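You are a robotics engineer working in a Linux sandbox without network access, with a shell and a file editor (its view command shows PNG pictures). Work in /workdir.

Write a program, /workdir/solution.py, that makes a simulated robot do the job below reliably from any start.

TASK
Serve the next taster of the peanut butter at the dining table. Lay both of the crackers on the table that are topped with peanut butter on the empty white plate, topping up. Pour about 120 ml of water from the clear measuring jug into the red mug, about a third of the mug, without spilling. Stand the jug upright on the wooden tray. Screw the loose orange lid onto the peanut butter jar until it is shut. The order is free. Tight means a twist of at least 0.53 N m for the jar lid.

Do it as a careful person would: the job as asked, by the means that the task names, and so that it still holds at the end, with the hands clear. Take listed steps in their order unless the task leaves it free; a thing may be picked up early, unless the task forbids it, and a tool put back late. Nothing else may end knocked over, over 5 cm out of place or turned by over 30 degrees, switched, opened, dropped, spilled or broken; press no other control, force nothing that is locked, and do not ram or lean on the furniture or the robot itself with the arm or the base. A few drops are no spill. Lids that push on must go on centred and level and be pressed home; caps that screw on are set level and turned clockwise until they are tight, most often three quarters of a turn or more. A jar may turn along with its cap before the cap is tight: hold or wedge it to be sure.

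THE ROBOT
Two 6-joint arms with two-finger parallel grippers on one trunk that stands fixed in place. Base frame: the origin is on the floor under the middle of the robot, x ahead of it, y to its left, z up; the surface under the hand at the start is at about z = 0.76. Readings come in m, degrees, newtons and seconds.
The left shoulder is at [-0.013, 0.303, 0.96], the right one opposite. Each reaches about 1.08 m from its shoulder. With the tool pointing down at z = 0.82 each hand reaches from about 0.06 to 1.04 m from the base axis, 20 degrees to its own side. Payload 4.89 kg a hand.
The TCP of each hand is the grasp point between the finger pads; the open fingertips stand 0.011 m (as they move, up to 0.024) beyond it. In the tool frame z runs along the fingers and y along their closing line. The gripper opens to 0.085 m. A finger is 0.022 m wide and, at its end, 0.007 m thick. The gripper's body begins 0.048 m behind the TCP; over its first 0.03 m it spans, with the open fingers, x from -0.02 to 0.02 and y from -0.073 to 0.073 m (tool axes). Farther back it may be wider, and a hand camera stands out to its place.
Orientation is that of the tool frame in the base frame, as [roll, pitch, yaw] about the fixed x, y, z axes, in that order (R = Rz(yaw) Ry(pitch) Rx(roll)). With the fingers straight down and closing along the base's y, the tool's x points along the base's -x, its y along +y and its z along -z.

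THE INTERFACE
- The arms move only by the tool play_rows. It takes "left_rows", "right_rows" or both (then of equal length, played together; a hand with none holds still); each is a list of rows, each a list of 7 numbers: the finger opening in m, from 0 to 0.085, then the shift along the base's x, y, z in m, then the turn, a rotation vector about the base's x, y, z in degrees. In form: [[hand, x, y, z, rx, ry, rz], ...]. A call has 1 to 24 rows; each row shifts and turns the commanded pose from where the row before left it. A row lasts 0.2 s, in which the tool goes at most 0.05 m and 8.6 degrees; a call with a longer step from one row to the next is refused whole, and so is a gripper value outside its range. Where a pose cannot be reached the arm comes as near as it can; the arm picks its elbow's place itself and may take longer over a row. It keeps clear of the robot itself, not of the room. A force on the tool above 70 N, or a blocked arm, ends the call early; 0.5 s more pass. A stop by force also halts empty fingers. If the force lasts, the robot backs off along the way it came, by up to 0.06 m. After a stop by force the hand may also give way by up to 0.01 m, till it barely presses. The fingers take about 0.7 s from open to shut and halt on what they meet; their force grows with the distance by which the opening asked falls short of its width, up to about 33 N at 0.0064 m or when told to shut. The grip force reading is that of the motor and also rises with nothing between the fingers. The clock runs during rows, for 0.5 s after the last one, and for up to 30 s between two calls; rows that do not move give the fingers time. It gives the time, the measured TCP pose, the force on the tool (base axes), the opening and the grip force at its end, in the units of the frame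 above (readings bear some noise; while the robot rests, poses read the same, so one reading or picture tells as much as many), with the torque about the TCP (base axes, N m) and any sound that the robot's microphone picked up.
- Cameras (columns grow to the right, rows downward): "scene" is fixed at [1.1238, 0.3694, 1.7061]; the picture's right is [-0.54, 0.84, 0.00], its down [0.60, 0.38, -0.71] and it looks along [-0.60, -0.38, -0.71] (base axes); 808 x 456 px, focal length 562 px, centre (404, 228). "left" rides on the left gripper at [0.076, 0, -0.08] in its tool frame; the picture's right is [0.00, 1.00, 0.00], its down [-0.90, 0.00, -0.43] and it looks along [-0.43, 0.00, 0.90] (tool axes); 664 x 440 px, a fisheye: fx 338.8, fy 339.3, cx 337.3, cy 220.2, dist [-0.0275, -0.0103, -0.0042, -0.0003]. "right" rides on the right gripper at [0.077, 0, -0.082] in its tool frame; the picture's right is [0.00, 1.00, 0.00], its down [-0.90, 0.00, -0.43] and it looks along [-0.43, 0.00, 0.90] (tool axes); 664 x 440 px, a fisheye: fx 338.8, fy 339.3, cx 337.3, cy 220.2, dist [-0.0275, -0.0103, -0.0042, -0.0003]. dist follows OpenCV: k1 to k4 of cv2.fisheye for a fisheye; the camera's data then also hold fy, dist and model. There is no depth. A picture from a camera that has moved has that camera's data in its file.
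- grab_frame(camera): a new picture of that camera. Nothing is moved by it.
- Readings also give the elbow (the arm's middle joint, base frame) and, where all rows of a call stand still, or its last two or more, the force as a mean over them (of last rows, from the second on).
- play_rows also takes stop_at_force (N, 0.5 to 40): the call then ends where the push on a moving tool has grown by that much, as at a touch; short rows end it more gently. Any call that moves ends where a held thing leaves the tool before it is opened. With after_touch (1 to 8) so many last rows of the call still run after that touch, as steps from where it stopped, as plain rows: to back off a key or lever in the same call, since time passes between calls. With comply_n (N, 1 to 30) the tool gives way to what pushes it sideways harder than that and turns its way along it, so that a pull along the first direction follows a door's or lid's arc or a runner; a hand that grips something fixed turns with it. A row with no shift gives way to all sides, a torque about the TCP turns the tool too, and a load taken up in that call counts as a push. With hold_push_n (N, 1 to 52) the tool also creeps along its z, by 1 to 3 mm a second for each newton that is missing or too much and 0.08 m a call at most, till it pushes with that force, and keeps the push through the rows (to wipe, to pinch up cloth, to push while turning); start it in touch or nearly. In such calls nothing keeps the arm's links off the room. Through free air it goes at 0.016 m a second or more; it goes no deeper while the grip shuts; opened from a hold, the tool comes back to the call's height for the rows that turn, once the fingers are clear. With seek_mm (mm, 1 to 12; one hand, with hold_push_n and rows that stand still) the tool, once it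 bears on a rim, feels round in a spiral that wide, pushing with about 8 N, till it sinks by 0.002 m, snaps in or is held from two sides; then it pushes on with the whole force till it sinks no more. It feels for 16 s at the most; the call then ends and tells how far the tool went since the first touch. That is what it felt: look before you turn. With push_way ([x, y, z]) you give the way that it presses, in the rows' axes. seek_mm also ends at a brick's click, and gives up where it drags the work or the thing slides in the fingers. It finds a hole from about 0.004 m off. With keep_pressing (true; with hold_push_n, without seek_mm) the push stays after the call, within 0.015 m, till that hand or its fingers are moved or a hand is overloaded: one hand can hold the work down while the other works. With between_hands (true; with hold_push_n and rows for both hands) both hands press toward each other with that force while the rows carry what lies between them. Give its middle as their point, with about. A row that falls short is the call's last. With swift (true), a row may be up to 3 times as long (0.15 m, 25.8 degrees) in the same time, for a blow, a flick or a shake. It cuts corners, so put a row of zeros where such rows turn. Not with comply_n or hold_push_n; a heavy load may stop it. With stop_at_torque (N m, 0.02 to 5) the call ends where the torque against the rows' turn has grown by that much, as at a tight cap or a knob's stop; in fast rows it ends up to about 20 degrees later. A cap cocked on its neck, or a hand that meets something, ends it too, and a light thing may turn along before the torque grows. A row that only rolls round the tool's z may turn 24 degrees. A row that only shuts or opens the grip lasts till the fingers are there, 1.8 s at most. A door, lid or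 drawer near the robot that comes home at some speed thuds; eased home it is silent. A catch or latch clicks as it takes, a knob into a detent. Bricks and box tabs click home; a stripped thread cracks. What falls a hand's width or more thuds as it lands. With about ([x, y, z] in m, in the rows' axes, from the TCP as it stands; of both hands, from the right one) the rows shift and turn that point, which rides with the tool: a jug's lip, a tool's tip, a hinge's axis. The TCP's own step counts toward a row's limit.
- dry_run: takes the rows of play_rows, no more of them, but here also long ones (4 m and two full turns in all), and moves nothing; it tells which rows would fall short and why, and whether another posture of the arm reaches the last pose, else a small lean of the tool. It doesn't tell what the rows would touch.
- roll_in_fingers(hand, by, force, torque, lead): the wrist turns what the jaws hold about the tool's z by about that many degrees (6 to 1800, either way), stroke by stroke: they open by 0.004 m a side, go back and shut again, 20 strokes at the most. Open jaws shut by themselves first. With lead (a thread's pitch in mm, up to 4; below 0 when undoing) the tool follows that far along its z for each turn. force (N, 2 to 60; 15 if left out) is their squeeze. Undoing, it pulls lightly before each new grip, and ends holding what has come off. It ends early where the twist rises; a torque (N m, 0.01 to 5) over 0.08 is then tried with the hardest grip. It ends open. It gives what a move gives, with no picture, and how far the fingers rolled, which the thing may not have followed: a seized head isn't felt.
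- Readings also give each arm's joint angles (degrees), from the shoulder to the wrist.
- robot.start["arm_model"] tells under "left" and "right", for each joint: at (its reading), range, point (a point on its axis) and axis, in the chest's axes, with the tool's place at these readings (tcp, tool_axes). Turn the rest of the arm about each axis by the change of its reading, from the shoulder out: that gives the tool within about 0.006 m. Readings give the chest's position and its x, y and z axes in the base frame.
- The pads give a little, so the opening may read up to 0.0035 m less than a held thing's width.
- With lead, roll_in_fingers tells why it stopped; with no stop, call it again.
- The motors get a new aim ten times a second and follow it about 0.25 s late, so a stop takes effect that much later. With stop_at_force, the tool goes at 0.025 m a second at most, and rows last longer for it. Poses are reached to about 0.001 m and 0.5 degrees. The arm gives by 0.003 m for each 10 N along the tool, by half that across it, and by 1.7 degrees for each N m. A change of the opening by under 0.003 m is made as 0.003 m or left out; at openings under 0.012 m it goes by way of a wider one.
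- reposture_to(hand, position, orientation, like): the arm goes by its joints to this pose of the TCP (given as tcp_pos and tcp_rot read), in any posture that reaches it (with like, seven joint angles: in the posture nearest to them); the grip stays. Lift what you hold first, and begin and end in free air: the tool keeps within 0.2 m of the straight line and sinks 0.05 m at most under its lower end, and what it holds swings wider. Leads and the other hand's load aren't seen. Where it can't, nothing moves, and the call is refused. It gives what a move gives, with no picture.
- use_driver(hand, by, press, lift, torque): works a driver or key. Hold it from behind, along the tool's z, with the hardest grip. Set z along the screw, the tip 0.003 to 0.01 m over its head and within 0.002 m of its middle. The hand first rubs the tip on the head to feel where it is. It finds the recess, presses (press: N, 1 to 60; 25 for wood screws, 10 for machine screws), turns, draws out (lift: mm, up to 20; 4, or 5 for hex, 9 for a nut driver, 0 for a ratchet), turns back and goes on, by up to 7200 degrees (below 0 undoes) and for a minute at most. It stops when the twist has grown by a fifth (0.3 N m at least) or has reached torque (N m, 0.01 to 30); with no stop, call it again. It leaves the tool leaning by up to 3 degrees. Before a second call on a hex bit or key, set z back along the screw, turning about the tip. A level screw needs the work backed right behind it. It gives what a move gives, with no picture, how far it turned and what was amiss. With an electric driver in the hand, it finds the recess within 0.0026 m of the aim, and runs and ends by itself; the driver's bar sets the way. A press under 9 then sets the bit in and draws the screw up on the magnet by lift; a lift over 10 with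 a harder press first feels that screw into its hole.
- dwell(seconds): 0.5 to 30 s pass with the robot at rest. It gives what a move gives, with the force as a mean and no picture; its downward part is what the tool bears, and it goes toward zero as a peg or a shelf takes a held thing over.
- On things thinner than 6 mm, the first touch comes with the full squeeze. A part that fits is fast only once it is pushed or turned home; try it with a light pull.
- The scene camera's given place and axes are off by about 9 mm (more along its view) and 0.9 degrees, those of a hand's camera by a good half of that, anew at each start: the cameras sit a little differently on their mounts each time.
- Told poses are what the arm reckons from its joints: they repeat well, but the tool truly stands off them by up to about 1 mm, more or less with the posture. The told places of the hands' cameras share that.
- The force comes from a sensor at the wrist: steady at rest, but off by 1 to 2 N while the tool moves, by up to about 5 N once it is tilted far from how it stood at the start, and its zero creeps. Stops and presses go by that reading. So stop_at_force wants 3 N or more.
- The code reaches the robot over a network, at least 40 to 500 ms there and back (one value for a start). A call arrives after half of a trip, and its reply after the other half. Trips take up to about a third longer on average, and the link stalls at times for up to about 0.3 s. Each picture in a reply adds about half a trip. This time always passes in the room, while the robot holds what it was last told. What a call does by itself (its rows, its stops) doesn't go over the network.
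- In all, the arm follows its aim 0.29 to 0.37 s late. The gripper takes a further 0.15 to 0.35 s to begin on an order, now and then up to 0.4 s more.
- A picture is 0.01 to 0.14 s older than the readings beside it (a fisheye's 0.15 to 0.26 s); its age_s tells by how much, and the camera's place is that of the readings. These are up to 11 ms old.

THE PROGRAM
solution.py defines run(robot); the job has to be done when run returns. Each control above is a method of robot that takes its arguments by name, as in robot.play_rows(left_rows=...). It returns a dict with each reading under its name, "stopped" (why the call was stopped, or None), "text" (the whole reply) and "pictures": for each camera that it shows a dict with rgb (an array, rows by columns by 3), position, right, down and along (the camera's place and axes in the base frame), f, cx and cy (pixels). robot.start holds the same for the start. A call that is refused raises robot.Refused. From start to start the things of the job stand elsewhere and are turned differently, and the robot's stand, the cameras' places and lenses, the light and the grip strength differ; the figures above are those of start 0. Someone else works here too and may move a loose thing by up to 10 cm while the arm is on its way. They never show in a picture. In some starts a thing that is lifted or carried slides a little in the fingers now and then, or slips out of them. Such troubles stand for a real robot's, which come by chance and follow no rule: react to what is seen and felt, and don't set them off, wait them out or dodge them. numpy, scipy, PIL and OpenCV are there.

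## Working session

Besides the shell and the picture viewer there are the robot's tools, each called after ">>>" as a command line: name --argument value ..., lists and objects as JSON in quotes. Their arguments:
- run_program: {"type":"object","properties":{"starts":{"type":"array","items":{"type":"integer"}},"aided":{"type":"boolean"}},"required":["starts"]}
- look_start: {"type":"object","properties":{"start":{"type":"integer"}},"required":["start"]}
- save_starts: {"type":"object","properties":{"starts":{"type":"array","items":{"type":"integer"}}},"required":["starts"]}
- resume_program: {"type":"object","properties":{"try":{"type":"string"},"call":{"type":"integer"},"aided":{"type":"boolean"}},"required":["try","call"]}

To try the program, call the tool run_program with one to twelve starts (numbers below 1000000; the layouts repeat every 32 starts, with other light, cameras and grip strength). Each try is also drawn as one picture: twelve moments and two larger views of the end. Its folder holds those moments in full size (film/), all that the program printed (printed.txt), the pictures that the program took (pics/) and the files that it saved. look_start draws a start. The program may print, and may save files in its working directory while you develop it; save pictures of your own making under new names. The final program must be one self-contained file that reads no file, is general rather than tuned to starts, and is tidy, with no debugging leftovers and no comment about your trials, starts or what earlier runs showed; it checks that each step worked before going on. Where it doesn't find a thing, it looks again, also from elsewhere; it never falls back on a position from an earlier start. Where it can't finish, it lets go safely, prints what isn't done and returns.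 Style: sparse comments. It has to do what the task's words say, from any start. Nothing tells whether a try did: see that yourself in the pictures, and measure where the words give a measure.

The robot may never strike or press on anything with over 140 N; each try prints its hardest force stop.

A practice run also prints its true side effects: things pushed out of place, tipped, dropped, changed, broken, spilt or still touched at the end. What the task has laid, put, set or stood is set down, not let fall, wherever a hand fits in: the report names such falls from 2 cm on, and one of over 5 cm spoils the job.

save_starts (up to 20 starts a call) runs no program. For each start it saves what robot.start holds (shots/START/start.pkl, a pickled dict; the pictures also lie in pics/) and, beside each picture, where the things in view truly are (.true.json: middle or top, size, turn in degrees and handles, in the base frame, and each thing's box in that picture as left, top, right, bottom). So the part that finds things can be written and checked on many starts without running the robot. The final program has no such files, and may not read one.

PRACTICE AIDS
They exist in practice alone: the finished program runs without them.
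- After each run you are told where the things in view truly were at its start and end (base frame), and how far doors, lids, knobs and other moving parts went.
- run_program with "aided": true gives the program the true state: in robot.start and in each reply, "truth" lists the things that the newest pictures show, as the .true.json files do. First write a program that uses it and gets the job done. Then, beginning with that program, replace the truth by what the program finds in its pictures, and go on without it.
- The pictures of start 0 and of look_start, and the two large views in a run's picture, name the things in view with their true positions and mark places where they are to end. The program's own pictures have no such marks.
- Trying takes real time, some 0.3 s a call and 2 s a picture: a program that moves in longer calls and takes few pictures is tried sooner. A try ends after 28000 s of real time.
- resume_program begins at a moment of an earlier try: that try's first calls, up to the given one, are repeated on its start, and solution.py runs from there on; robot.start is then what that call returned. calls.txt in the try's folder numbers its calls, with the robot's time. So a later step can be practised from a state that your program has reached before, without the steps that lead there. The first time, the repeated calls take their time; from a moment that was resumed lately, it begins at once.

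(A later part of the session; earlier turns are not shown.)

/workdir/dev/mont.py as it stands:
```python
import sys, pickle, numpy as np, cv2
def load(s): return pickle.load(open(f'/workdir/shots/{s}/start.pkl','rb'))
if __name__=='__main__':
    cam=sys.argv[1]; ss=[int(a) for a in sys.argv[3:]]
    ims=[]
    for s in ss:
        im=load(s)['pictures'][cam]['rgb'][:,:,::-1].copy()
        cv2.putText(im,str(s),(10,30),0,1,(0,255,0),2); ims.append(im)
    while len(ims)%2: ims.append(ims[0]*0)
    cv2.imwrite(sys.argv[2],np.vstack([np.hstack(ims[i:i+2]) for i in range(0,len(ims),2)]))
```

View /workdir/out/m0.png

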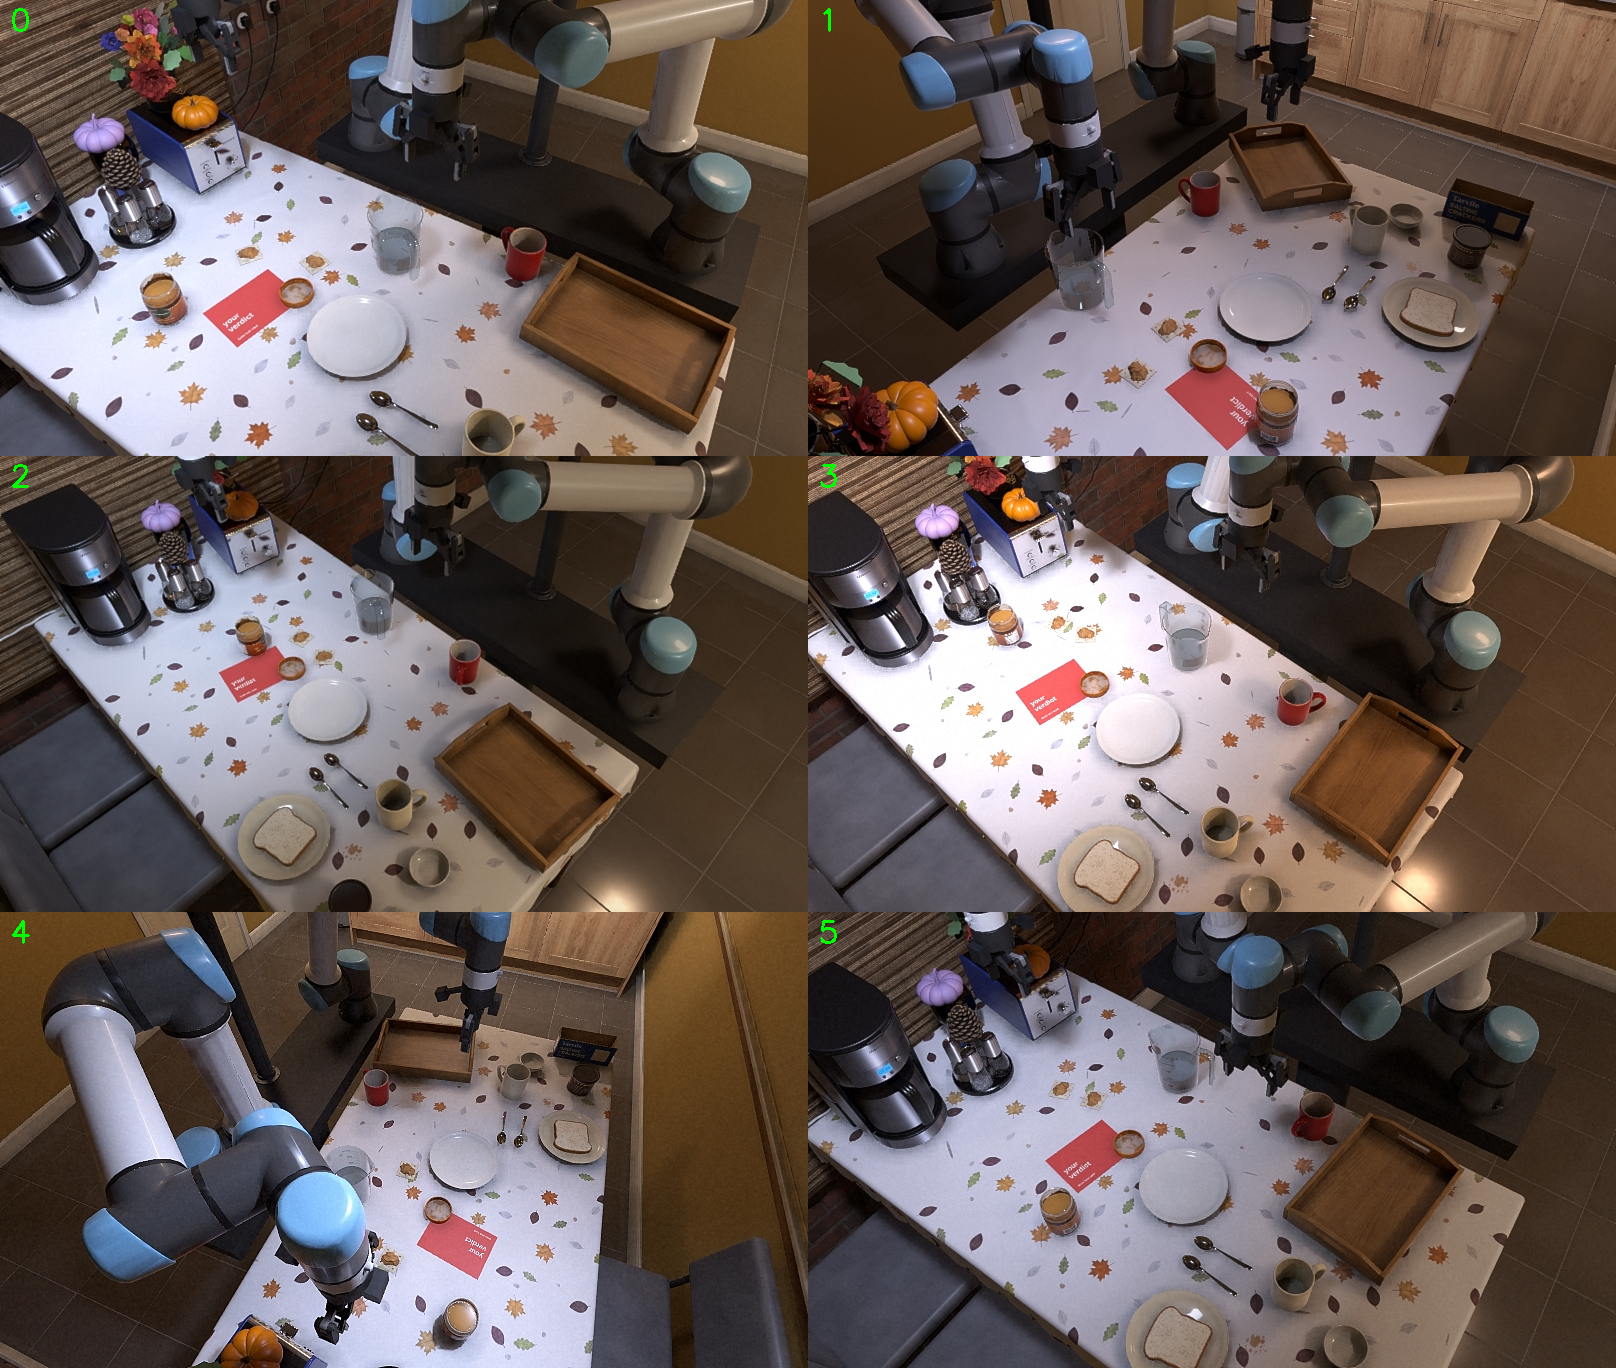

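View /workdir/out/m1.png

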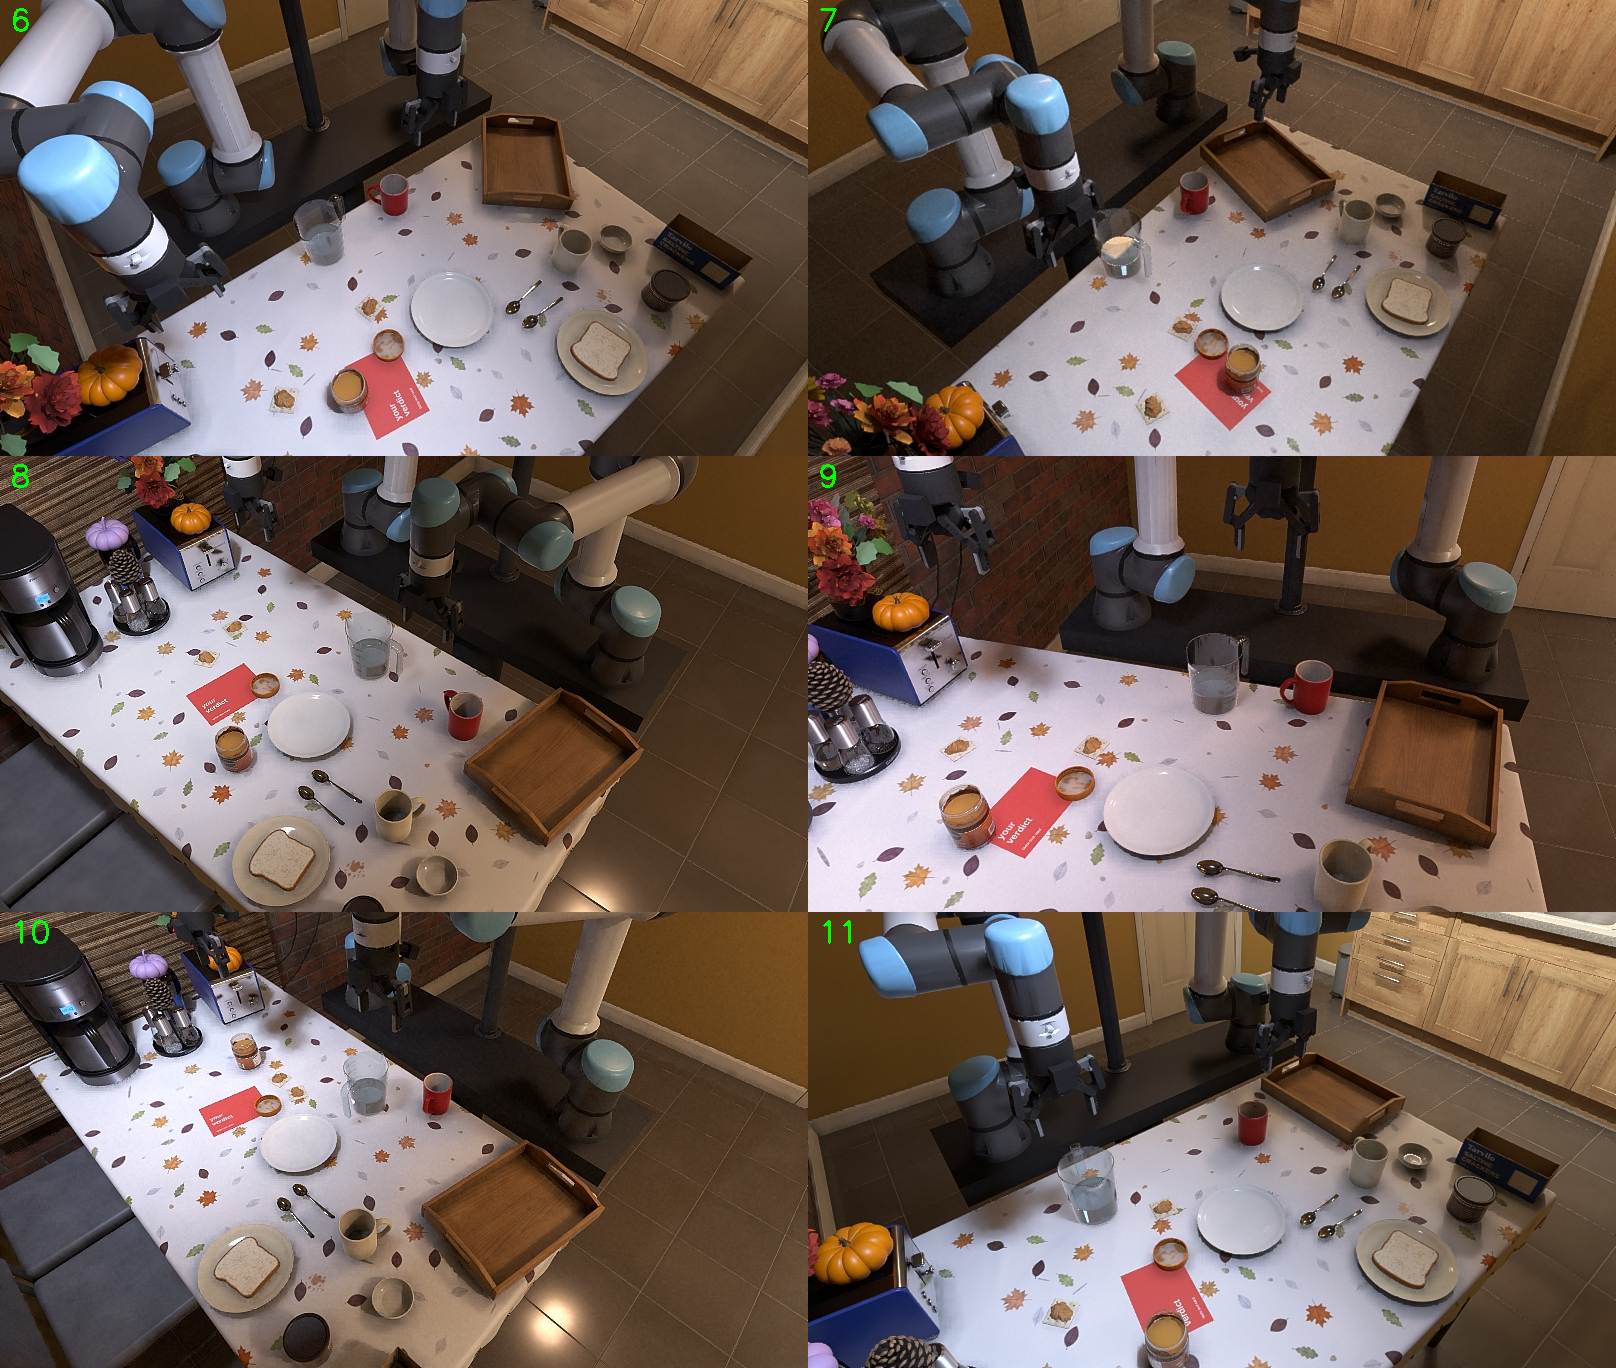

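```bash
cd /workdir; cat > dev/tab.py <<'EOF'
import json, pickle, numpy as np
from collections import defaultdict
def truth(s):
    out=[]
    for c in ['scene','left','right']:
        for t in json.load(open(f'/workdir/shots/{s}/pics/000_{c}.true.json'))['things']:
            if not any(o['name']==t['name'] and o['centre']==t['centre'] for o in out): out.append(t)
    return out
if __name__=='__main__':
    by=defaultdict(list)
    for s in range(32):
        for t in truth(s): by[t['name']].append((s,t))
    print({k:len(v) for k,v in by.items()})
    for n in ['measuring jug','mug','peanut butter jar','snack plate','wooden tray','topped cracker']:
        print(n)
        for s,t in by[n]: print(' ',s,*t['centre'],'|',*t['size'],'|',t['yaw'],t['foot_top_z'][0],t.get('handles','') if n!='wooden tray' else '')
EOF
python3 dev/tab.py
```

```text
{'topped cracker': 64, 'snack plate': 32, 'measuring jug': 32, 'mug': 40, 'wooden tray': 32, 'peanut butter jar': 32, 'mini pumpkin': 32, 'pine cone': 30, 'silk flower bunch': 12, 'pepper shaker cap': 30, 'frozen button': 27, 'painted pumpkin': 10, 'reheat button': 9, 'salt shaker cap': 20, 'brew button': 13, 'peanut butter dollop': 36, 'jar lid': 8, 'teaspoon': 9, 'tasting card': 7, 'browning dial': 9, 'vinegar cruet cap': 9, 'oil cruet cap': 1, 'cancel button': 2, 'grinder lid': 2, 'stop button': 1, 'strong button': 1, 'vase': 2, 'toaster lever': 2, 'pepper shaker': 1}
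measuring jug
  0 0.404 -0.119 0.832 | 0.173 0.12 0.145 | 58.0 0.76 [[0.447, -0.051, 0.84]]
  1 0.337 -0.333 0.832 | 0.173 0.12 0.145 | -5.0 0.76 [[0.417, -0.34, 0.84]]
  2 0.327 -0.265 0.832 | 0.173 0.12 0.145 | 59.0 0.76 [[0.369, -0.196, 0.84]]
  3 0.372 -0.156 0.832 | 0.173 0.12 0.145 | -98.0 0.76 [[0.362, -0.236, 0.84]]
  4 0.342 -0.287 0.832 | 0.173 0.12 0.145 | -164.0 0.76 [[0.265, -0.31, 0.84]]
  5 0.413 -0.218 0.832 | 0.173 0.12 0.145 | 101.0 0.76 [[0.398, -0.139, 0.84]]
  6 0.324 -0.214 0.832 | 0.173 0.12 0.145 | 117.0 0.76 [[0.287, -0.143, 0.84]]
  7 0.341 -0.149 0.832 | 0.173 0.12 0.145 | -3.0 0.76 [[0.421, -0.153, 0.84]]
  8 0.424 -0.077 0.832 | 0.173 0.12 0.145 | 92.0 0.76 [[0.421, 0.003, 0.84]]
  9 0.281 -0.103 0.832 | 0.173 0.12 0.145 | 148.0 0.76 [[0.212, -0.061, 0.84]]
  10 0.401 -0.059 0.832 | 0.173 0.12 0.145 | 11.0 0.76 [[0.48, -0.044, 0.84]]
  11 0.37 -0.316 0.832 | 0.173 0.12 0.145 | 171.0 0.76 [[0.29, -0.303, 0.84]]
  12 0.489 -0.12 0.832 | 0.173 0.12 0.145 | 90.0 0.76 [[0.489, -0.04, 0.84]]
  13 0.387 -0.126 0.832 | 0.173 0.12 0.145 | -160.0 0.76 [[0.312, -0.154, 0.84]]
  14 0.447 -0.183 0.832 | 0.173 0.12 0.145 | -89.0 0.76 [[0.449, -0.263, 0.84]]
  15 0.38 -0.211 0.832 | 0.173 0.12 0.145 | 94.0 0.76 [[0.374, -0.131, 0.84]]
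  16 0.35 -0.31 0.832 | 0.173 0.12 0.145 | 49.0 0.76 [[0.403, -0.249, 0.84]]
  17 0.274 -0.085 0.832 | 0.173 0.12 0.145 | 19.0 0.76 [[0.35, -0.06, 0.84]]
  18 0.377 -0.162 0.832 | 0.173 0.12 0.145 | 104.0 0.76 [[0.357, -0.084, 0.84]]
  19 0.272 -0.19 0.832 | 0.173 0.12 0.145 | 2.0 0.76 [[0.352, -0.187, 0.84]]
  20 0.39 -0.29 0.832 | 0.173 0.12 0.145 | 84.0 0.76 [[0.398, -0.211, 0.84]]
  21 0.312 -0.064 0.832 | 0.173 0.12 0.145 | 89.0 0.76 [[0.314, 0.017, 0.84]]
  22 0.357 -0.119 0.832 | 0.173 0.12 0.145 | 56.0 0.76 [[0.402, -0.052, 0.84]]
  23 0.356 -0.274 0.832 | 0.173 0.12 0.145 | 98.0 0.76 [[0.344, -0.194, 0.84]]
  24 0.299 -0.372 0.832 | 0.173 0.12 0.145 | -43.0 0.76 [[0.357, -0.427, 0.84]]
  25 0.447 -0.144 0.832 | 0.173 0.12 0.145 | -165.0 0.76 [[0.369, -0.165, 0.84]]
  26 0.296 -0.183 0.832 | 0.173 0.12 0.145 | 30.0 0.76 [[0.366, -0.143, 0.84]]
  27 0.438 -0.17 0.832 | 0.173 0.12 0.145 | 91.0 0.76 [[0.437, -0.089, 0.84]]
  28 0.433 -0.145 0.832 | 0.173 0.12 0.145 | -101.0 0.76 [[0.419, -0.224, 0.84]]
  29 0.325 -0.259 0.832 | 0.173 0.12 0.145 | -77.0 0.76 [[0.343, -0.338, 0.84]]
  30 0.344 -0.223 0.832 | 0.173 0.12 0.145 | 66.0 0.76 [[0.377, -0.149, 0.84]]
  31 0.377 -0.183 0.832 | 0.173 0.12 0.145 | 127.0 0.76 [[0.329, -0.119, 0.84]]
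mug
  0 0.263 0.11 0.807 | 0.116 0.078 0.095 | -115.0 0.76 [[0.241, 0.061, 0.815]]
  1 0.331 0.076 0.807 | 0.116 0.078 0.095 | -165.0 0.76 [[0.279, 0.062, 0.815]]
  1 0.735 0.205 0.807 | 0.116 0.078 0.095 | 150.0 0.76 [[0.689, 0.232, 0.815]]
  2 0.301 0.04 0.807 | 0.116 0.078 0.095 | 31.0 0.76 [[0.347, 0.068, 0.815]]
  3 0.323 0.181 0.807 | 0.116 0.078 0.095 | 131.0 0.76 [[0.288, 0.221, 0.815]]
  4 0.273 0.074 0.807 | 0.116 0.078 0.095 | 144.0 0.76 [[0.23, 0.106, 0.815]]
  5 0.377 0.124 0.807 | 0.116 0.078 0.095 | -15.0 0.76 [[0.429, 0.11, 0.815]]
  6 0.31 -0.004 0.807 | 0.116 0.078 0.095 | -131.0 0.76 [[0.275, -0.044, 0.815]]
  7 0.347 0.114 0.807 | 0.116 0.078 0.095 | -80.0 0.76 [[0.357, 0.062, 0.815]]
  7 0.735 0.305 0.807 | 0.116 0.078 0.095 | 150.0 0.76 [[0.689, 0.332, 0.815]]
  8 0.434 0.198 0.807 | 0.116 0.078 0.095 | -107.0 0.76 [[0.418, 0.147, 0.815]]
  8 0.735 0.255 0.807 | 0.116 0.078 0.095 | 150.0 0.76 [[0.689, 0.282, 0.815]]
  9 0.26 0.081 0.807 | 0.116 0.078 0.095 | -57.0 0.76 [[0.289, 0.036, 0.815]]
  10 0.275 0.087 0.807 | 0.116 0.078 0.095 | 13.0 0.76 [[0.328, 0.1, 0.815]]
  11 0.401 0.148 0.807 | 0.116 0.078 0.095 | 129.0 0.76 [[0.367, 0.189, 0.815]]
  11 0.685 0.255 0.807 | 0.116 0.078 0.095 | 150.0 0.76 [[0.639, 0.282, 0.815]]
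  12 0.435 0.068 0.807 | 0.116 0.078 0.095 | 116.0 0.76 [[0.412, 0.116, 0.815]]
  13 0.336 0.119 0.807 | 0.116 0.078 0.095 | 29.0 0.76 [[0.383, 0.144, 0.815]]
  14 0.405 0.191 0.807 | 0.116 0.078 0.095 | -95.0 0.76 [[0.4, 0.138, 0.815]]
  15 0.437 0.097 0.807 | 0.116 0.078 0.095 | -121.0 0.76 [[0.41, 0.05, 0.815]]
  16 0.437 -0.013 0.807 | 0.116 0.078 0.095 | -6.0 0.76 [[0.49, -0.019, 0.815]]
  17 0.33 0.179 0.807 | 0.116 0.078 0.095 | 117.0 0.76 [[0.306, 0.227, 0.815]]
  17 0.685 0.305 0.807 | 0.116 0.078 0.095 | 150.0 0.76 [[0.639, 0.332, 0.815]]
  18 0.311 0.069 0.807 | 0.116 0.078 0.095 | 98.0 0.76 [[0.303, 0.122, 0.815]]
  18 0.735 0.255 0.807 | 0.116 0.078 0.095 | 150.0 0.76 [[0.689, 0.282, 0.815]]
  19 0.313 0.018 0.807 | 0.116 0.078 0.095 | 168.0 0.76 [[0.261, 0.029, 0.815]]
  20 0.311 -0.008 0.807 | 0.116 0.078 0.095 | 143.0 0.76 [[0.268, 0.024, 0.815]]
  21 0.299 0.155 0.807 | 0.116 0.078 0.095 | -65.0 0.76 [[0.322, 0.106, 0.815]]
  22 0.312 0.055 0.807 | 0.116 0.078 0.095 | 179.0 0.76 [[0.259, 0.056, 0.815]]
  23 0.365 0.15 0.807 | 0.116 0.078 0.095 | -172.0 0.76 [[0.312, 0.142, 0.815]]
  24 0.367 0.053 0.807 | 0.116 0.078 0.095 | -177.0 0.76 [[0.314, 0.05, 0.815]]
  24 0.685 0.205 0.807 | 0.116 0.078 0.095 | 150.0 0.76 [[0.639, 0.232, 0.815]]
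  25 0.411 0.156 0.807 | 0.116 0.078 0.095 | -93.0 0.76 [[0.409, 0.102, 0.815]]
  26 0.307 0.037 0.807 | 0.116 0.078 0.095 | -14.0 0.76 [[0.359, 0.024, 0.815]]
  26 0.685 0.255 0.807 | 0.116 0.078 0.095 | 150.0 0.76 [[0.639, 0.282, 0.815]]
  27 0.367 0.094 0.807 | 0.116 0.078 0.095 | -70.0 0.76 [[0.386, 0.044, 0.815]]
  28 0.441 0.076 0.807 | 0.116 0.078 0.095 | -113.0 0.76 [[0.42, 0.026, 0.815]]
  29 0.438 0.08 0.807 | 0.116 0.078 0.095 | 131.0 0.76 [[0.403, 0.12, 0.815]]
  30 0.434 0.059 0.807 | 0.116 0.078 0.095 | 112.0 0.76 [[0.414, 0.108, 0.815]]
  31 0.383 0.161 0.807 | 0.116 0.078 0.095 | -61.0 0.76 [[0.408, 0.114, 0.815]]
peanut butter jar
  0 0.778 -0.453 0.808 | 0.072 0.071 0.096 | 126.0 0.76 
  1 0.835 -0.358 0.808 | 0.072 0.071 0.096 | -112.0 0.76 
  2 0.621 -0.447 0.808 | 0.072 0.071 0.096 | -141.0 0.76 
  3 0.639 -0.548 0.808 | 0.072 0.071 0.096 | -63.0 0.76 
  4 0.724 -0.505 0.808 | 0.072 0.071 0.096 | 146.0 0.76 
  5 0.887 -0.197 0.808 | 0.072 0.071 0.096 | 35.0 0.76 
  6 0.692 -0.386 0.808 | 0.072 0.071 0.096 | 9.0 0.76 
  7 0.749 -0.237 0.808 | 0.072 0.071 0.096 | -67.0 0.76 
  8 0.844 -0.147 0.808 | 0.072 0.071 0.096 | 113.0 0.76 
  9 0.742 -0.431 0.808 | 0.072 0.071 0.096 | 73.0 0.76 
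  10 0.529 -0.458 0.808 | 0.072 0.071 0.096 | -25.0 0.76 
  11 0.768 -0.373 0.808 | 0.072 0.071 0.096 | 141.0 0.76 
  12 0.746 -0.337 0.808 | 0.072 0.071 0.096 | 68.0 0.76 
  13 0.571 -0.534 0.808 | 0.072 0.071 0.096 | 67.0 0.76 
  14 0.823 -0.307 0.808 | 0.072 0.071 0.096 | -61.0 0.76 
  15 0.8 -0.322 0.808 | 0.072 0.071 0.096 | -38.0 0.76 
  16 0.752 -0.403 0.808 | 0.072 0.071 0.096 | 99.0 0.76 
  17 0.703 -0.453 0.808 | 0.072 0.071 0.096 | -162.0 0.76 
  18 0.719 -0.436 0.808 | 0.072 0.071 0.096 | 47.0 0.76 
  19 0.782 -0.312 0.808 | 0.072 0.071 0.096 | 10.0 0.76 
  20 0.751 -0.46 0.808 | 0.072 0.071 0.096 | 32.0 0.76 
  21 0.817 -0.366 0.808 | 0.072 0.071 0.096 | 49.0 0.76 
  22 0.786 -0.335 0.808 | 0.072 0.071 0.096 | 37.0 0.76 
  23 0.684 -0.519 0.808 | 0.072 0.071 0.096 | 25.0 0.76 
  24 0.801 -0.183 0.808 | 0.072 0.071 0.096 | 21.0 0.76 
  25 0.822 -0.348 0.808 | 0.072 0.071 0.096 | -10.0 0.76 
  26 0.533 -0.427 0.808 | 0.072 0.071 0.096 | -54.0 0.76 
  27 0.557 -0.48 0.808 | 0.072 0.071 0.096 | -91.0 0.76 
  28 0.732 -0.425 0.808 | 0.072 0.071 0.096 | 100.0 0.76 
  29 0.675 -0.455 0.808 | 0.072 0.071 0.096 | -151.0 0.76 
  30 0.698 -0.391 0.808 | 0.072 0.071 0.096 | 43.0 0.76 
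  31 0.919 -0.367 0.808 | 0.072 0.071 0.096 | 99.0 0.76 
snack plate
  0 0.62 -0.08 0.77 | 0.2 0.197 0.02 | -180.0 0.76 
  1 0.67 -0.13 0.77 | 0.2 0.197 0.02 | -180.0 0.76 
  2 0.62 -0.13 0.77 | 0.2 0.197 0.02 | 180.0 0.76 
  3 0.62 -0.08 0.77 | 0.2 0.197 0.02 | 180.0 0.76 
  4 0.62 -0.08 0.77 | 0.2 0.197 0.02 | 180.0 0.76 
  5 0.67 -0.03 0.77 | 0.2 0.197 0.02 | 180.0 0.76 
  6 0.67 -0.08 0.77 | 0.2 0.197 0.02 | 180.0 0.76 
  7 0.67 -0.03 0.77 | 0.2 0.197 0.02 | 180.0 0.76 
  8 0.67 -0.08 0.77 | 0.2 0.197 0.02 | -180.0 0.76 
  9 0.62 -0.13 0.77 | 0.2 0.197 0.02 | -180.0 0.76 
  10 0.62 -0.08 0.77 | 0.2 0.197 0.02 | -180.0 0.76 
  11 0.62 -0.08 0.77 | 0.2 0.197 0.02 | -180.0 0.76 
  12 0.67 -0.08 0.77 | 0.2 0.197 0.02 | -180.0 0.76 
  13 0.62 -0.08 0.77 | 0.2 0.197 0.02 | -180.0 0.76 
  14 0.77 0.07 0.77 | 0.2 0.197 0.02 | 180.0 0.76 
  15 0.62 -0.08 0.77 | 0.2 0.197 0.02 | -180.0 0.76 
  16 0.62 -0.13 0.77 | 0.2 0.197 0.02 | 180.0 0.76 
  17 0.62 -0.03 0.77 | 0.2 0.197 0.02 | -180.0 0.76 
  18 0.67 -0.08 0.77 | 0.2 0.197 0.02 | 180.0 0.76 
  19 0.62 -0.08 0.77 | 0.2 0.197 0.02 | -180.0 0.76 
  20 0.67 -0.08 0.77 | 0.2 0.197 0.02 | -180.0 0.76 
  21 0.62 -0.03 0.77 | 0.2 0.197 0.02 | 180.0 0.76 
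  22 0.62 -0.03 0.77 | 0.2 0.197 0.02 | -180.0 0.76 
  23 0.62 -0.03 0.77 | 0.2 0.197 0.02 | -180.0 0.76 
  24 0.62 -0.13 0.77 | 0.2 0.197 0.02 | 180.0 0.76 
  25 0.67 -0.08 0.77 | 0.2 0.197 0.02 | 180.0 0.76 
  26 0.62 -0.08 0.77 | 0.2 0.197 0.02 | 180.0 0.76 
  27 0.67 -0.08 0.77 | 0.2 0.197 0.02 | 180.0 0.76 
  28 0.67 -0.08 0.77 | 0.2 0.197 0.02 | -180.0 0.76 
  29 0.62 -0.03 0.77 | 0.2 0.197 0.02 | 180.0 0.76 
  30 0.67 -0.08 0.77 | 0.2 0.197 0.02 | -180.0 0.76 
  31 0.619 -0.042 0.77 | 0.2 0.197 0.02 | -90.0 0.76 
wooden tray
  0 0.335 0.376 0.791 | 0.34 0.25 0.062 | -95.0 0.76 
  1 0.424 0.364 0.791 | 0.34 0.25 0.062 | -39.0 0.76 
  2 0.438 0.353 0.791 | 0.34 0.25 0.062 | -95.0 0.76 
  3 0.349 0.417 0.791 | 0.34 0.25 0.062 | -177.0 0.76 
  4 0.369 0.327 0.791 | 0.34 0.25 0.062 | -169.0 0.76 
  5 0.451 0.334 0.791 | 0.34 0.25 0.062 | -6.0 0.76 
  6 0.434 0.419 0.791 | 0.34 0.25 0.062 | -43.0 0.76 
  7 0.426 0.371 0.791 | 0.34 0.25 0.062 | 158.0 0.76 
  8 0.397 0.439 0.791 | 0.34 0.25 0.062 | 169.0 0.76 
  9 0.363 0.343 0.791 | 0.34 0.25 0.062 | 171.0 0.76 
  10 0.404 0.445 0.791 | 0.34 0.25 0.062 | -10.0 0.76 
  11 0.423 0.435 0.791 | 0.34 0.25 0.062 | -179.0 0.76 
  12 0.418 0.39 0.791 | 0.34 0.25 0.062 | 170.0 0.76 
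  13 0.44 0.43 0.791 | 0.34 0.25 0.062 | 91.0 0.76 
  14 0.491 0.477 0.791 | 0.34 0.25 0.062 | -112.0 0.76 
  15 0.407 0.444 0.791 | 0.34 0.25 0.062 | -170.0 0.76 
  16 0.395 0.381 0.791 | 0.34 0.25 0.062 | 96.0 0.76 
  17 0.376 0.484 0.791 | 0.34 0.25 0.062 | 90.0 0.76 
  18 0.412 0.356 0.791 | 0.34 0.25 0.062 | -15.0 0.76 
  19 0.411 0.424 0.791 | 0.34 0.25 0.062 | 110.0 0.76 
  20 0.41 0.339 0.791 | 0.34 0.25 0.062 | 127.0 0.76 
  21 0.361 0.476 0.791 | 0.34 0.25 0.062 | -104.0 0.76 
  22 0.385 0.437 0.791 | 0.34 0.25 0.062 | -177.0 0.76 
  23 0.413 0.411 0.791 | 0.34 0.25 0.062 | 81.0 0.76 
  24 0.304 0.34 0.791 | 0.34 0.25 0.062 | -93.0 0.76 
  25 0.42 0.425 0.791 | 0.34 0.25 0.062 | 31.0 0.76 
  26 0.409 0.324 0.791 | 0.34 0.25 0.062 | 176.0 0.76 
  27 0.488 0.39 0.791 | 0.34 0.25 0.062 | -90.0 0.76 
  28 0.438 0.39 0.791 | 0.34 0.25 0.062 | -126.0 0.76 
  29 0.391 0.39 0.791 | 0.34 0.25 0.062 | 18.0 0.76 
  30 0.431 0.44 0.791 | 0.34 0.25 0.062 | -167.0 0.76 
  31 0.475 0.441 0.791 | 0.34 0.25 0.062 | -82.0 0.76 
topped cracker
  0 0.564 -0.432 0.762 | 0.053 0.053 0.004 | -31.0 0.76 
  0 0.503 -0.284 0.762 | 0.053 0.053 0.004 | 75.0 0.76 
  1 0.559 -0.416 0.762 | 0.053 0.053 0.004 | 178.0 0.76 
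  1 0.534 -0.294 0.762 | 0.053 0.053 0.004 | 80.0 0.76 
  2 0.506 -0.384 0.762 | 0.053 0.053 0.004 | -168.0 0.76 
  2 0.507 -0.283 0.762 | 0.053 0.053 0.004 | -48.0 0.76 
  3 0.499 -0.4 0.762 | 0.053 0.053 0.004 | 133.0 0.76 
  3 0.523 -0.484 0.762 | 0.053 0.053 0.004 | -170.0 0.76 
  4 0.476 -0.163 0.762 | 0.053 0.053 0.004 | 3.0 0.76 
  4 0.525 -0.423 0.762 | 0.053 0.053 0.004 | 170.0 0.76 
  5 0.611 -0.46 0.762 | 0.053 0.053 0.004 | -159.0 0.76 
  5 0.589 -0.37 0.762 | 0.053 0.053 0.004 | -165.0 0.76 
  6 0.604 -0.506 0.762 | 0.053 0.053 0.004 | 45.0 0.76 
  6 0.539 -0.233 0.762 | 0.053 0.053 0.004 | -78.0 0.76 
  7 0.636 -0.4 0.762 | 0.053 0.053 0.004 | 159.0 0.76 
  7 0.566 -0.208 0.762 | 0.053 0.053 0.004 | -172.0 0.76 
  8 0.676 -0.452 0.762 | 0.053 0.053 0.004 | 112.0 0.76 
  8 0.55 -0.48 0.762 | 0.053 0.053 0.004 | 167.0 0.76 
  9 0.567 -0.583 0.762 | 0.053 0.053 0.004 | -22.0 0.76 
  9 0.494 -0.319 0.762 | 0.053 0.053 0.004 | 168.0 0.76 
  10 0.506 -0.334 0.762 | 0.053 0.053 0.004 | -168.0 0.76 
  10 0.505 -0.247 0.762 | 0.053 0.053 0.004 | 69.0 0.76 
  11 0.576 -0.491 0.762 | 0.053 0.053 0.004 | 39.0 0.76 
  11 0.477 -0.195 0.762 | 0.053 0.053 0.004 | 79.0 0.76 
  12 0.703 -0.466 0.762 | 0.053 0.053 0.004 | 95.0 0.76 
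  12 0.523 -0.423 0.762 | 0.053 0.053 0.004 | 88.0 0.76 
  13 0.611 -0.434 0.762 | 0.053 0.053 0.004 | 47.0 0.76 
  13 0.494 -0.269 0.762 | 0.053 0.053 0.004 | 168.0 0.76 
  14 0.648 -0.373 0.762 | 0.053 0.053 0.004 | -130.0 0.76 
  14 0.658 -0.293 0.762 | 0.053 0.053 0.004 | 1.0 0.76 
  15 0.534 -0.359 0.762 | 0.053 0.053 0.004 | 90.0 0.76 
  15 0.505 -0.224 0.762 | 0.053 0.053 0.004 | 93.0 0.76 
  16 0.585 -0.533 0.762 | 0.053 0.053 0.004 | -57.0 0.76 
  16 0.511 -0.302 0.762 | 0.053 0.053 0.004 | -5.0 0.76 
  17 0.593 -0.442 0.762 | 0.053 0.053 0.004 | -4.0 0.76 
  17 0.513 -0.339 0.762 | 0.053 0.053 0.004 | -147.0 0.76 
  18 0.521 -0.488 0.762 | 0.053 0.053 0.004 | 165.0 0.76 
  18 0.524 -0.175 0.762 | 0.053 0.053 0.004 | -82.0 0.76 
  19 0.499 -0.366 0.762 | 0.053 0.053 0.004 | -85.0 0.76 
  19 0.55 -0.447 0.762 | 0.053 0.053 0.004 | 106.0 0.76 
  20 0.621 -0.497 0.762 | 0.053 0.053 0.004 | 18.0 0.76 
  20 0.538 -0.43 0.762 | 0.053 0.053 0.004 | 63.0 0.76 
  21 0.602 -0.422 0.762 | 0.053 0.053 0.004 | -123.0 0.76 
  21 0.485 -0.367 0.762 | 0.053 0.053 0.004 | 7.0 0.76 
  22 0.603 -0.487 0.762 | 0.053 0.053 0.004 | -73.0 0.76 
  22 0.494 -0.411 0.762 | 0.053 0.053 0.004 | 169.0 0.76 
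  23 0.541 -0.35 0.762 | 0.053 0.053 0.004 | 15.0 0.76 
  23 0.515 -0.229 0.762 | 0.053 0.053 0.004 | -172.0 0.76 
  24 0.606 -0.484 0.762 | 0.053 0.053 0.004 | 90.0 0.76 
  24 0.495 -0.527 0.762 | 0.053 0.053 0.004 | 127.0 0.76 
  25 0.57 -0.374 0.762 | 0.053 0.053 0.004 | 178.0 0.76 
  25 0.539 -0.487 0.762 | 0.053 0.053 0.004 | -89.0 0.76 
  26 0.705 -0.443 0.762 | 0.053 0.053 0.004 | -19.0 0.76 
  26 0.471 -0.231 0.762 | 0.053 0.053 0.004 | 104.0 0.76 
  27 0.609 -0.558 0.762 | 0.053 0.053 0.004 | 178.0 0.76 
  27 0.543 -0.27 0.762 | 0.053 0.053 0.004 | 168.0 0.76 
  28 0.556 -0.334 0.762 | 0.053 0.053 0.004 | -168.0 0.76 
  28 0.617 -0.433 0.762 | 0.053 0.053 0.004 | -140.0 0.76 
  29 0.514 -0.326 0.762 | 0.053 0.053 0.004 | 11.0 0.76 
  29 0.559 -0.411 0.762 | 0.053 0.053 0.004 | 77.0 0.76 
  30 0.584 -0.46 0.762 | 0.053 0.053 0.004 | -74.0 0.76 
  30 0.541 -0.231 0.762 | 0.053 0.053 0.004 | -175.0 0.76 
  31 0.6 -0.45 0.762 | 0.053 0.053 0.004 | 144.0 0.76 
  31 0.544 -0.219 0.762 | 0.053 0.053 0.004 | 168.0 0.76 
```

```bash
cd /workdir; cat > dev/t2.py <<'EOF'
import sys; sys.path.insert(0,'dev')
from tab import *
from mont import load
import cv2
for s in range(32):
    for t in truth(s):
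        if t['name'] in('jar lid','tasting card') or (t['name']=='peanut butter dollop' and s<6): print(s,t)
for s in range(32):
    d=load(s); p=d['pictures']['scene']
    print(s,d['left_tcp_pos'],d['left_tcp_rot'][2],d['right_tcp_pos'],d['right_tcp_rot'][2],p['position'],p['f'],d['chest position'])
ims=[]
for s,c,b in [(1,'scene',(330,290,520,450)),(6,'scene',(290,270,480,430)),(9,'scene',(120,260,310,420))]:
    im=load(s)['pictures'][c]['rgb'][b[1]:b[3],b[0]:b[2],::-1]
    ims.append(cv2.resize(im,None,fx=3,fy=3,interpolation=cv2.INTER_CUBIC))
cv2.imwrite('out/z.png',np.hstack(ims))
EOF
python3 dev/t2.py
```

```text
1 {'name': 'peanut butter dollop', 'centre': [0.558, -0.416, 0.769], 'corners': [[0.566, -0.433, 0.768], [0.573, -0.407, 0.77], [0.544, -0.404, 0.769], [0.539, -0.415, 0.768]], 'top_z': 0.776, 'box': [320, 362, 340, 382]}
1 {'name': 'peanut butter dollop', 'centre': [0.533, -0.295, 0.768], 'corners': [[0.528, -0.314, 0.767], [0.539, -0.314, 0.767], [0.547, -0.284, 0.768], [0.523, -0.279, 0.767]], 'top_z': 0.775, 'box': [350, 319, 370, 336]}
1 {'name': 'jar lid', 'centre': [0.649, -0.306, 0.77], 'size': [0.073, 0.073, 0.018], 'yaw': -180.0, 'tilt': 180, 'foot_top_z': [0.76, 0.779], 'box': [382, 339, 419, 374]}
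1 {'name': 'tasting card', 'centre': [0.72, -0.368, 0.76], 'corners': [[0.793, -0.445, 0.76], [0.816, -0.321, 0.76], [0.647, -0.29, 0.76], [0.624, -0.414, 0.76]], 'top_z': 0.76, 'own_corners': [[0.816, -0.321, 0.76], [0.647, -0.29, 0.76], [0.624, -0.414, 0.76], [0.793, -0.445, 0.76]], 'lies_open': 1.0, 'box': [356, 364, 451, 451]}
3 {'name': 'peanut butter dollop', 'centre': [0.524, -0.484, 0.768], 'corners': [[0.513, -0.5, 0.767], [0.544, -0.483, 0.767], [0.539, -0.472, 0.767], [0.509, -0.476, 0.768]], 'top_z': 0.775, 'box': [243, 160, 258, 174]}
3 {'name': 'peanut butter dollop', 'centre': [0.498, -0.399, 0.769], 'corners': [[0.492, -0.417, 0.768], [0.515, -0.403, 0.77], [0.497, -0.381, 0.769], [0.485, -0.386, 0.768]], 'top_z': 0.776, 'box': [269, 171, 287, 183]}
8 {'name': 'jar lid', 'centre': [0.649, -0.256, 0.77], 'size': [0.073, 0.073, 0.018], 'yaw': -180.0, 'tilt': 180, 'foot_top_z': [0.76, 0.779], 'box': [250, 217, 280, 243]}
8 {'name': 'tasting card', 'centre': [0.72, -0.318, 0.76], 'corners': [[0.793, -0.395, 0.76], [0.816, -0.271, 0.76], [0.647, -0.24, 0.76], [0.624, -0.364, 0.76]], 'top_z': 0.76, 'own_corners': [[0.816, -0.271, 0.76], [0.647, -0.24, 0.76], [0.624, -0.364, 0.76], [0.793, -0.395, 0.76]], 'lies_open': 1.0, 'box': [186, 207, 258, 270]}
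10 {'name': 'jar lid', 'centre': [0.599, -0.256, 0.77], 'size': [0.073, 0.073, 0.018], 'yaw': -180.0, 'tilt': 180, 'foot_top_z': [0.76, 0.779], 'box': [254, 183, 282, 205]}
10 {'name': 'tasting card', 'centre': [0.67, -0.318, 0.76], 'corners': [[0.743, -0.395, 0.76], [0.766, -0.271, 0.76], [0.597, -0.24, 0.76], [0.574, -0.364, 0.76]], 'top_z': 0.76, 'own_corners': [[0.766, -0.271, 0.76], [0.597, -0.24, 0.76], [0.574, -0.364, 0.76], [0.743, -0.395, 0.76]], 'lies_open': 1.0, 'box': [198, 174, 262, 225]}
11 {'name': 'jar lid', 'centre': [0.599, -0.256, 0.77], 'size': [0.073, 0.073, 0.018], 'yaw': -180.0, 'tilt': 180, 'foot_top_z': [0.76, 0.779], 'box': [345, 326, 380, 360]}
11 {'name': 'tasting card', 'centre': [0.67, -0.318, 0.76], 'corners': [[0.743, -0.395, 0.76], [0.766, -0.271, 0.76], [0.597, -0.24, 0.76], [0.574, -0.364, 0.76]], 'top_z': 0.76, 'own_corners': [[0.766, -0.271, 0.76], [0.597, -0.24, 0.76], [0.574, -0.364, 0.76], [0.743, -0.395, 0.76]], 'lies_open': 1.0, 'box': [312, 350, 406, 423]}
13 {'name': 'jar lid', 'centre': [0.599, -0.256, 0.77], 'size': [0.073, 0.073, 0.018], 'yaw': -180.0, 'tilt': 180, 'foot_top_z': [0.76, 0.779], 'box': [278, 176, 304, 197]}
13 {'name': 'tasting card', 'centre': [0.67, -0.318, 0.76], 'corners': [[0.743, -0.395, 0.76], [0.766, -0.271, 0.76], [0.597, -0.24, 0.76], [0.574, -0.364, 0.76]], 'top_z': 0.76, 'own_corners': [[0.766, -0.271, 0.76], [0.597, -0.24, 0.76], [0.574, -0.364, 0.76], [0.743, -0.395, 0.76]], 'lies_open': 1.0, 'box': [226, 166, 287, 213]}
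18 {'name': 'jar lid', 'centre': [0.648, -0.256, 0.77], 'size': [0.073, 0.073, 0.018], 'yaw': 180.0, 'tilt': 180, 'foot_top_z': [0.76, 0.779], 'box': [418, 320, 447, 350]}
18 {'name': 'tasting card', 'centre': [0.72, -0.318, 0.76], 'corners': [[0.793, -0.396, 0.76], [0.816, -0.272, 0.76], [0.647, -0.24, 0.76], [0.624, -0.364, 0.76]], 'top_z': 0.76, 'own_corners': [[0.816, -0.272, 0.76], [0.647, -0.24, 0.76], [0.624, -0.364, 0.76], [0.793, -0.396, 0.76]], 'lies_open': 1.0, 'box': [399, 342, 487, 422]}
22 {'name': 'jar lid', 'centre': [0.599, -0.206, 0.77], 'size': [0.073, 0.073, 0.018], 'yaw': -180.0, 'tilt': 180, 'foot_top_z': [0.76, 0.779], 'box': [312, 182, 337, 205]}
22 {'name': 'tasting card', 'centre': [0.67, -0.268, 0.76], 'corners': [[0.743, -0.345, 0.76], [0.766, -0.221, 0.76], [0.597, -0.19, 0.76], [0.574, -0.314, 0.76]], 'top_z': 0.76, 'own_corners': [[0.766, -0.221, 0.76], [0.597, -0.19, 0.76], [0.574, -0.314, 0.76], [0.743, -0.345, 0.76]], 'lies_open': 1.0, 'box': [262, 169, 321, 217]}
31 {'name': 'jar lid', 'centre': [0.649, -0.206, 0.77], 'size': [0.073, 0.073, 0.018], 'yaw': -180.0, 'tilt': 180, 'foot_top_z': [0.76, 0.779], 'box': [338, 280, 368, 307]}
0 [0.4748, 0.0016, 1.1458] 180.0 [0.472, -0.4956, 1.1885] 180.0 [1.1238 0.3694 1.7061] 561.9 [0.0, -0.0001, 0.9601]
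1 [0.5541, 0.0833, 1.1211] -180.0 [0.4799, -0.4083, 1.108] 180.0 [ 1.1007 -0.8964  1.7232] 590.0 [0.0002, -0.0001, 0.9599]
2 [0.388, 0.0028, 1.195] 179.9 [0.5663, -0.5722, 1.1262] 179.8 [1.0982 0.6423 1.9824] 592.4 [0.0, 0.0, 0.9601]
3 [0.3867, 0.0336, 1.1864] 180.0 [0.4554, -0.4747, 1.0872] 180.0 [1.0928 0.5555 2.0627] 626.4 [0.0, 0.0001, 0.9598]
4 [0.5576, 0.0627, 1.0971] -180.0 [0.5459, -0.5919, 1.1202] 180.0 [ 0.6661 -0.698   1.7309] 380.7 [0.0001, 0.0001, 0.96]
5 [0.5571, 0.0601, 1.0907] 179.9 [0.6349, -0.4823, 1.1179] -179.8 [1.2331 0.4539 2.0008] 626.4 [-0.0001, 0.0002, 0.96]
6 [0.4743, 0.0069, 1.1538] 179.9 [0.5572, -0.5343, 1.1693] 179.9 [ 0.987  -0.4609  1.7614] 442.4 [-0.0001, 0.0001, 0.9601]
7 [0.5396, 0.1512, 1.1611] 180.0 [0.4875, -0.3937, 1.1688] 179.9 [ 1.042  -0.7702  1.8659] 566.3 [0.0001, 0.0001, 0.9599]
8 [0.5379, 0.1572, 1.1574] 180.0 [0.5135, -0.3482, 1.1348] -179.8 [1.2425 0.6545 2.0011] 626.4 [-0.0001, -0.0001, 0.96]
9 [0.3881, 0.0032, 1.195] 179.9 [0.5525, -0.4574, 1.1878] -180.0 [1.2239 0.1301 1.6056] 564.5 [-0.0001, -0.0002, 0.9599]
10 [0.4663, 0.0883, 1.1738] -180.0 [0.5542, -0.4043, 1.1153] -180.0 [0.9459 0.6132 1.6608] 433.3 [0.0001, 0.0001, 0.9599]
11 [0.5552, 0.0732, 1.0946] -180.0 [0.4895, -0.3625, 1.1149] -180.0 [ 1.1221 -0.5443  1.5726] 465.4 [-0.0003, -0.0, 0.9599]
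12 [0.4716, 0.0546, 1.1611] -179.9 [0.5134, -0.4517, 1.1498] 180.0 [1.2912 0.1282 2.1045] 626.4 [-0.0, -0.0, 0.96]
13 [0.4742, -0.0013, 1.1302] 180.0 [0.5243, -0.4155, 1.0933] 180.0 [0.921  0.6277 1.6914] 425.6 [-0.0001, -0.0, 0.9601]
14 [0.5492, 0.1112, 1.0982] -180.0 [0.6099, -0.3228, 1.1366] 180.0 [1.2674 0.1319 1.6921] 552.4 [0.0001, -0.0001, 0.9599]
15 [0.4708, 0.0585, 1.1578] -180.0 [0.4783, -0.4125, 1.179] -180.0 [1.1574 0.3415 1.6988] 553.6 [-0.0001, -0.0001, 0.9599]
16 [0.4725, 0.0477, 1.1486] 180.0 [0.51, -0.5478, 1.1591] 179.9 [1.1043e+00 1.2000e-03 1.8325e+00] 604.1 [-0.0001, 0.0, 0.9598]
17 [0.5496, 0.1091, 1.0938] 180.0 [0.5295, -0.4283, 1.1413] 180.0 [ 1.2049 -0.5407  1.9979] 553.9 [-0.0001, 0.0, 0.96]
18 [0.5562, 0.0693, 1.0955] 179.9 [0.5043, -0.3837, 1.0881] 180.0 [ 0.7924 -0.5847  1.724 ] 390.7 [-0.0001, -0.0001, 0.96]
19 [0.4751, 0.0092, 1.1384] -179.9 [0.5343, -0.5152, 1.1043] -180.0 [ 0.8116 -0.4907  1.8009] 442.9 [0.0, 0.0, 0.9599]
20 [0.4726, 0.043, 1.1602] -180.0 [0.4774, -0.5194, 1.1368] -179.9 [ 1.2124 -0.3563  1.5807] 457.6 [0.0, -0.0001, 0.9602]
21 [0.4646, 0.095, 1.1575] 180.0 [0.4901, -0.3982, 1.1786] -180.0 [ 1.0551 -0.42    1.6809] 378.6 [-0.0002, -0.0001, 0.9601]
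22 [0.468, 0.077, 1.1805] -180.0 [0.4642, -0.314, 1.1395] 180.0 [0.8379 0.5713 1.7793] 426.8 [-0.0, -0.0001, 0.9598]
23 [0.5579, 0.0536, 1.0871] 180.0 [0.4784, -0.4529, 1.0931] 180.0 [1.16   0.033  1.7678] 558.1 [0.0001, 0.0, 0.96]
24 [0.5603, -0.0143, 1.0892] 179.9 [0.5457, -0.5355, 1.1848] 179.9 [1.2116 0.0528 1.7129] 612.3 [-0.0001, -0.0001, 0.9601]
25 [0.463, 0.1035, 1.1626] -180.0 [0.6128, -0.4535, 1.105] 179.9 [1.0361 0.7145 1.6044] 454.3 [-0.0001, -0.0, 0.9599]
26 [0.5601, 0.0297, 1.0917] 179.9 [0.4253, -0.4541, 1.1776] 179.9 [ 1.0304 -0.4641  1.6452] 399.8 [0.0001, -0.0, 0.9599]
27 [0.4737, 0.0294, 1.1686] -180.0 [0.4881, -0.5586, 1.1125] 179.9 [ 1.209  -0.1383  1.7178] 544.1 [-0.0, 0.0001, 0.96]
28 [0.3879, 0.0162, 1.1809] 180.0 [0.5895, -0.4883, 1.1499] -180.0 [ 1.1146 -0.0599  1.7846] 553.5 [0.0001, 0.0001, 0.9599]
29 [0.3879, 0.0031, 1.1851] 180.0 [0.5214, -0.5516, 1.134] -179.9 [1.0437 0.2567 1.7876] 558.0 [-0.0002, -0.0, 0.9598]
30 [0.4711, 0.0525, 1.1507] -180.0 [0.5741, -0.4949, 1.1144] 180.0 [ 0.8602 -0.4632  1.7916] 450.1 [-0.0001, 0.0001, 0.9599]
31 [0.463, 0.1043, 1.1766] -180.0 [0.559, -0.3592, 1.1653] -180.0 [ 1.2886 -0.3686  1.5562] 406.4 [0.0, -0.0004, 0.9601]
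```

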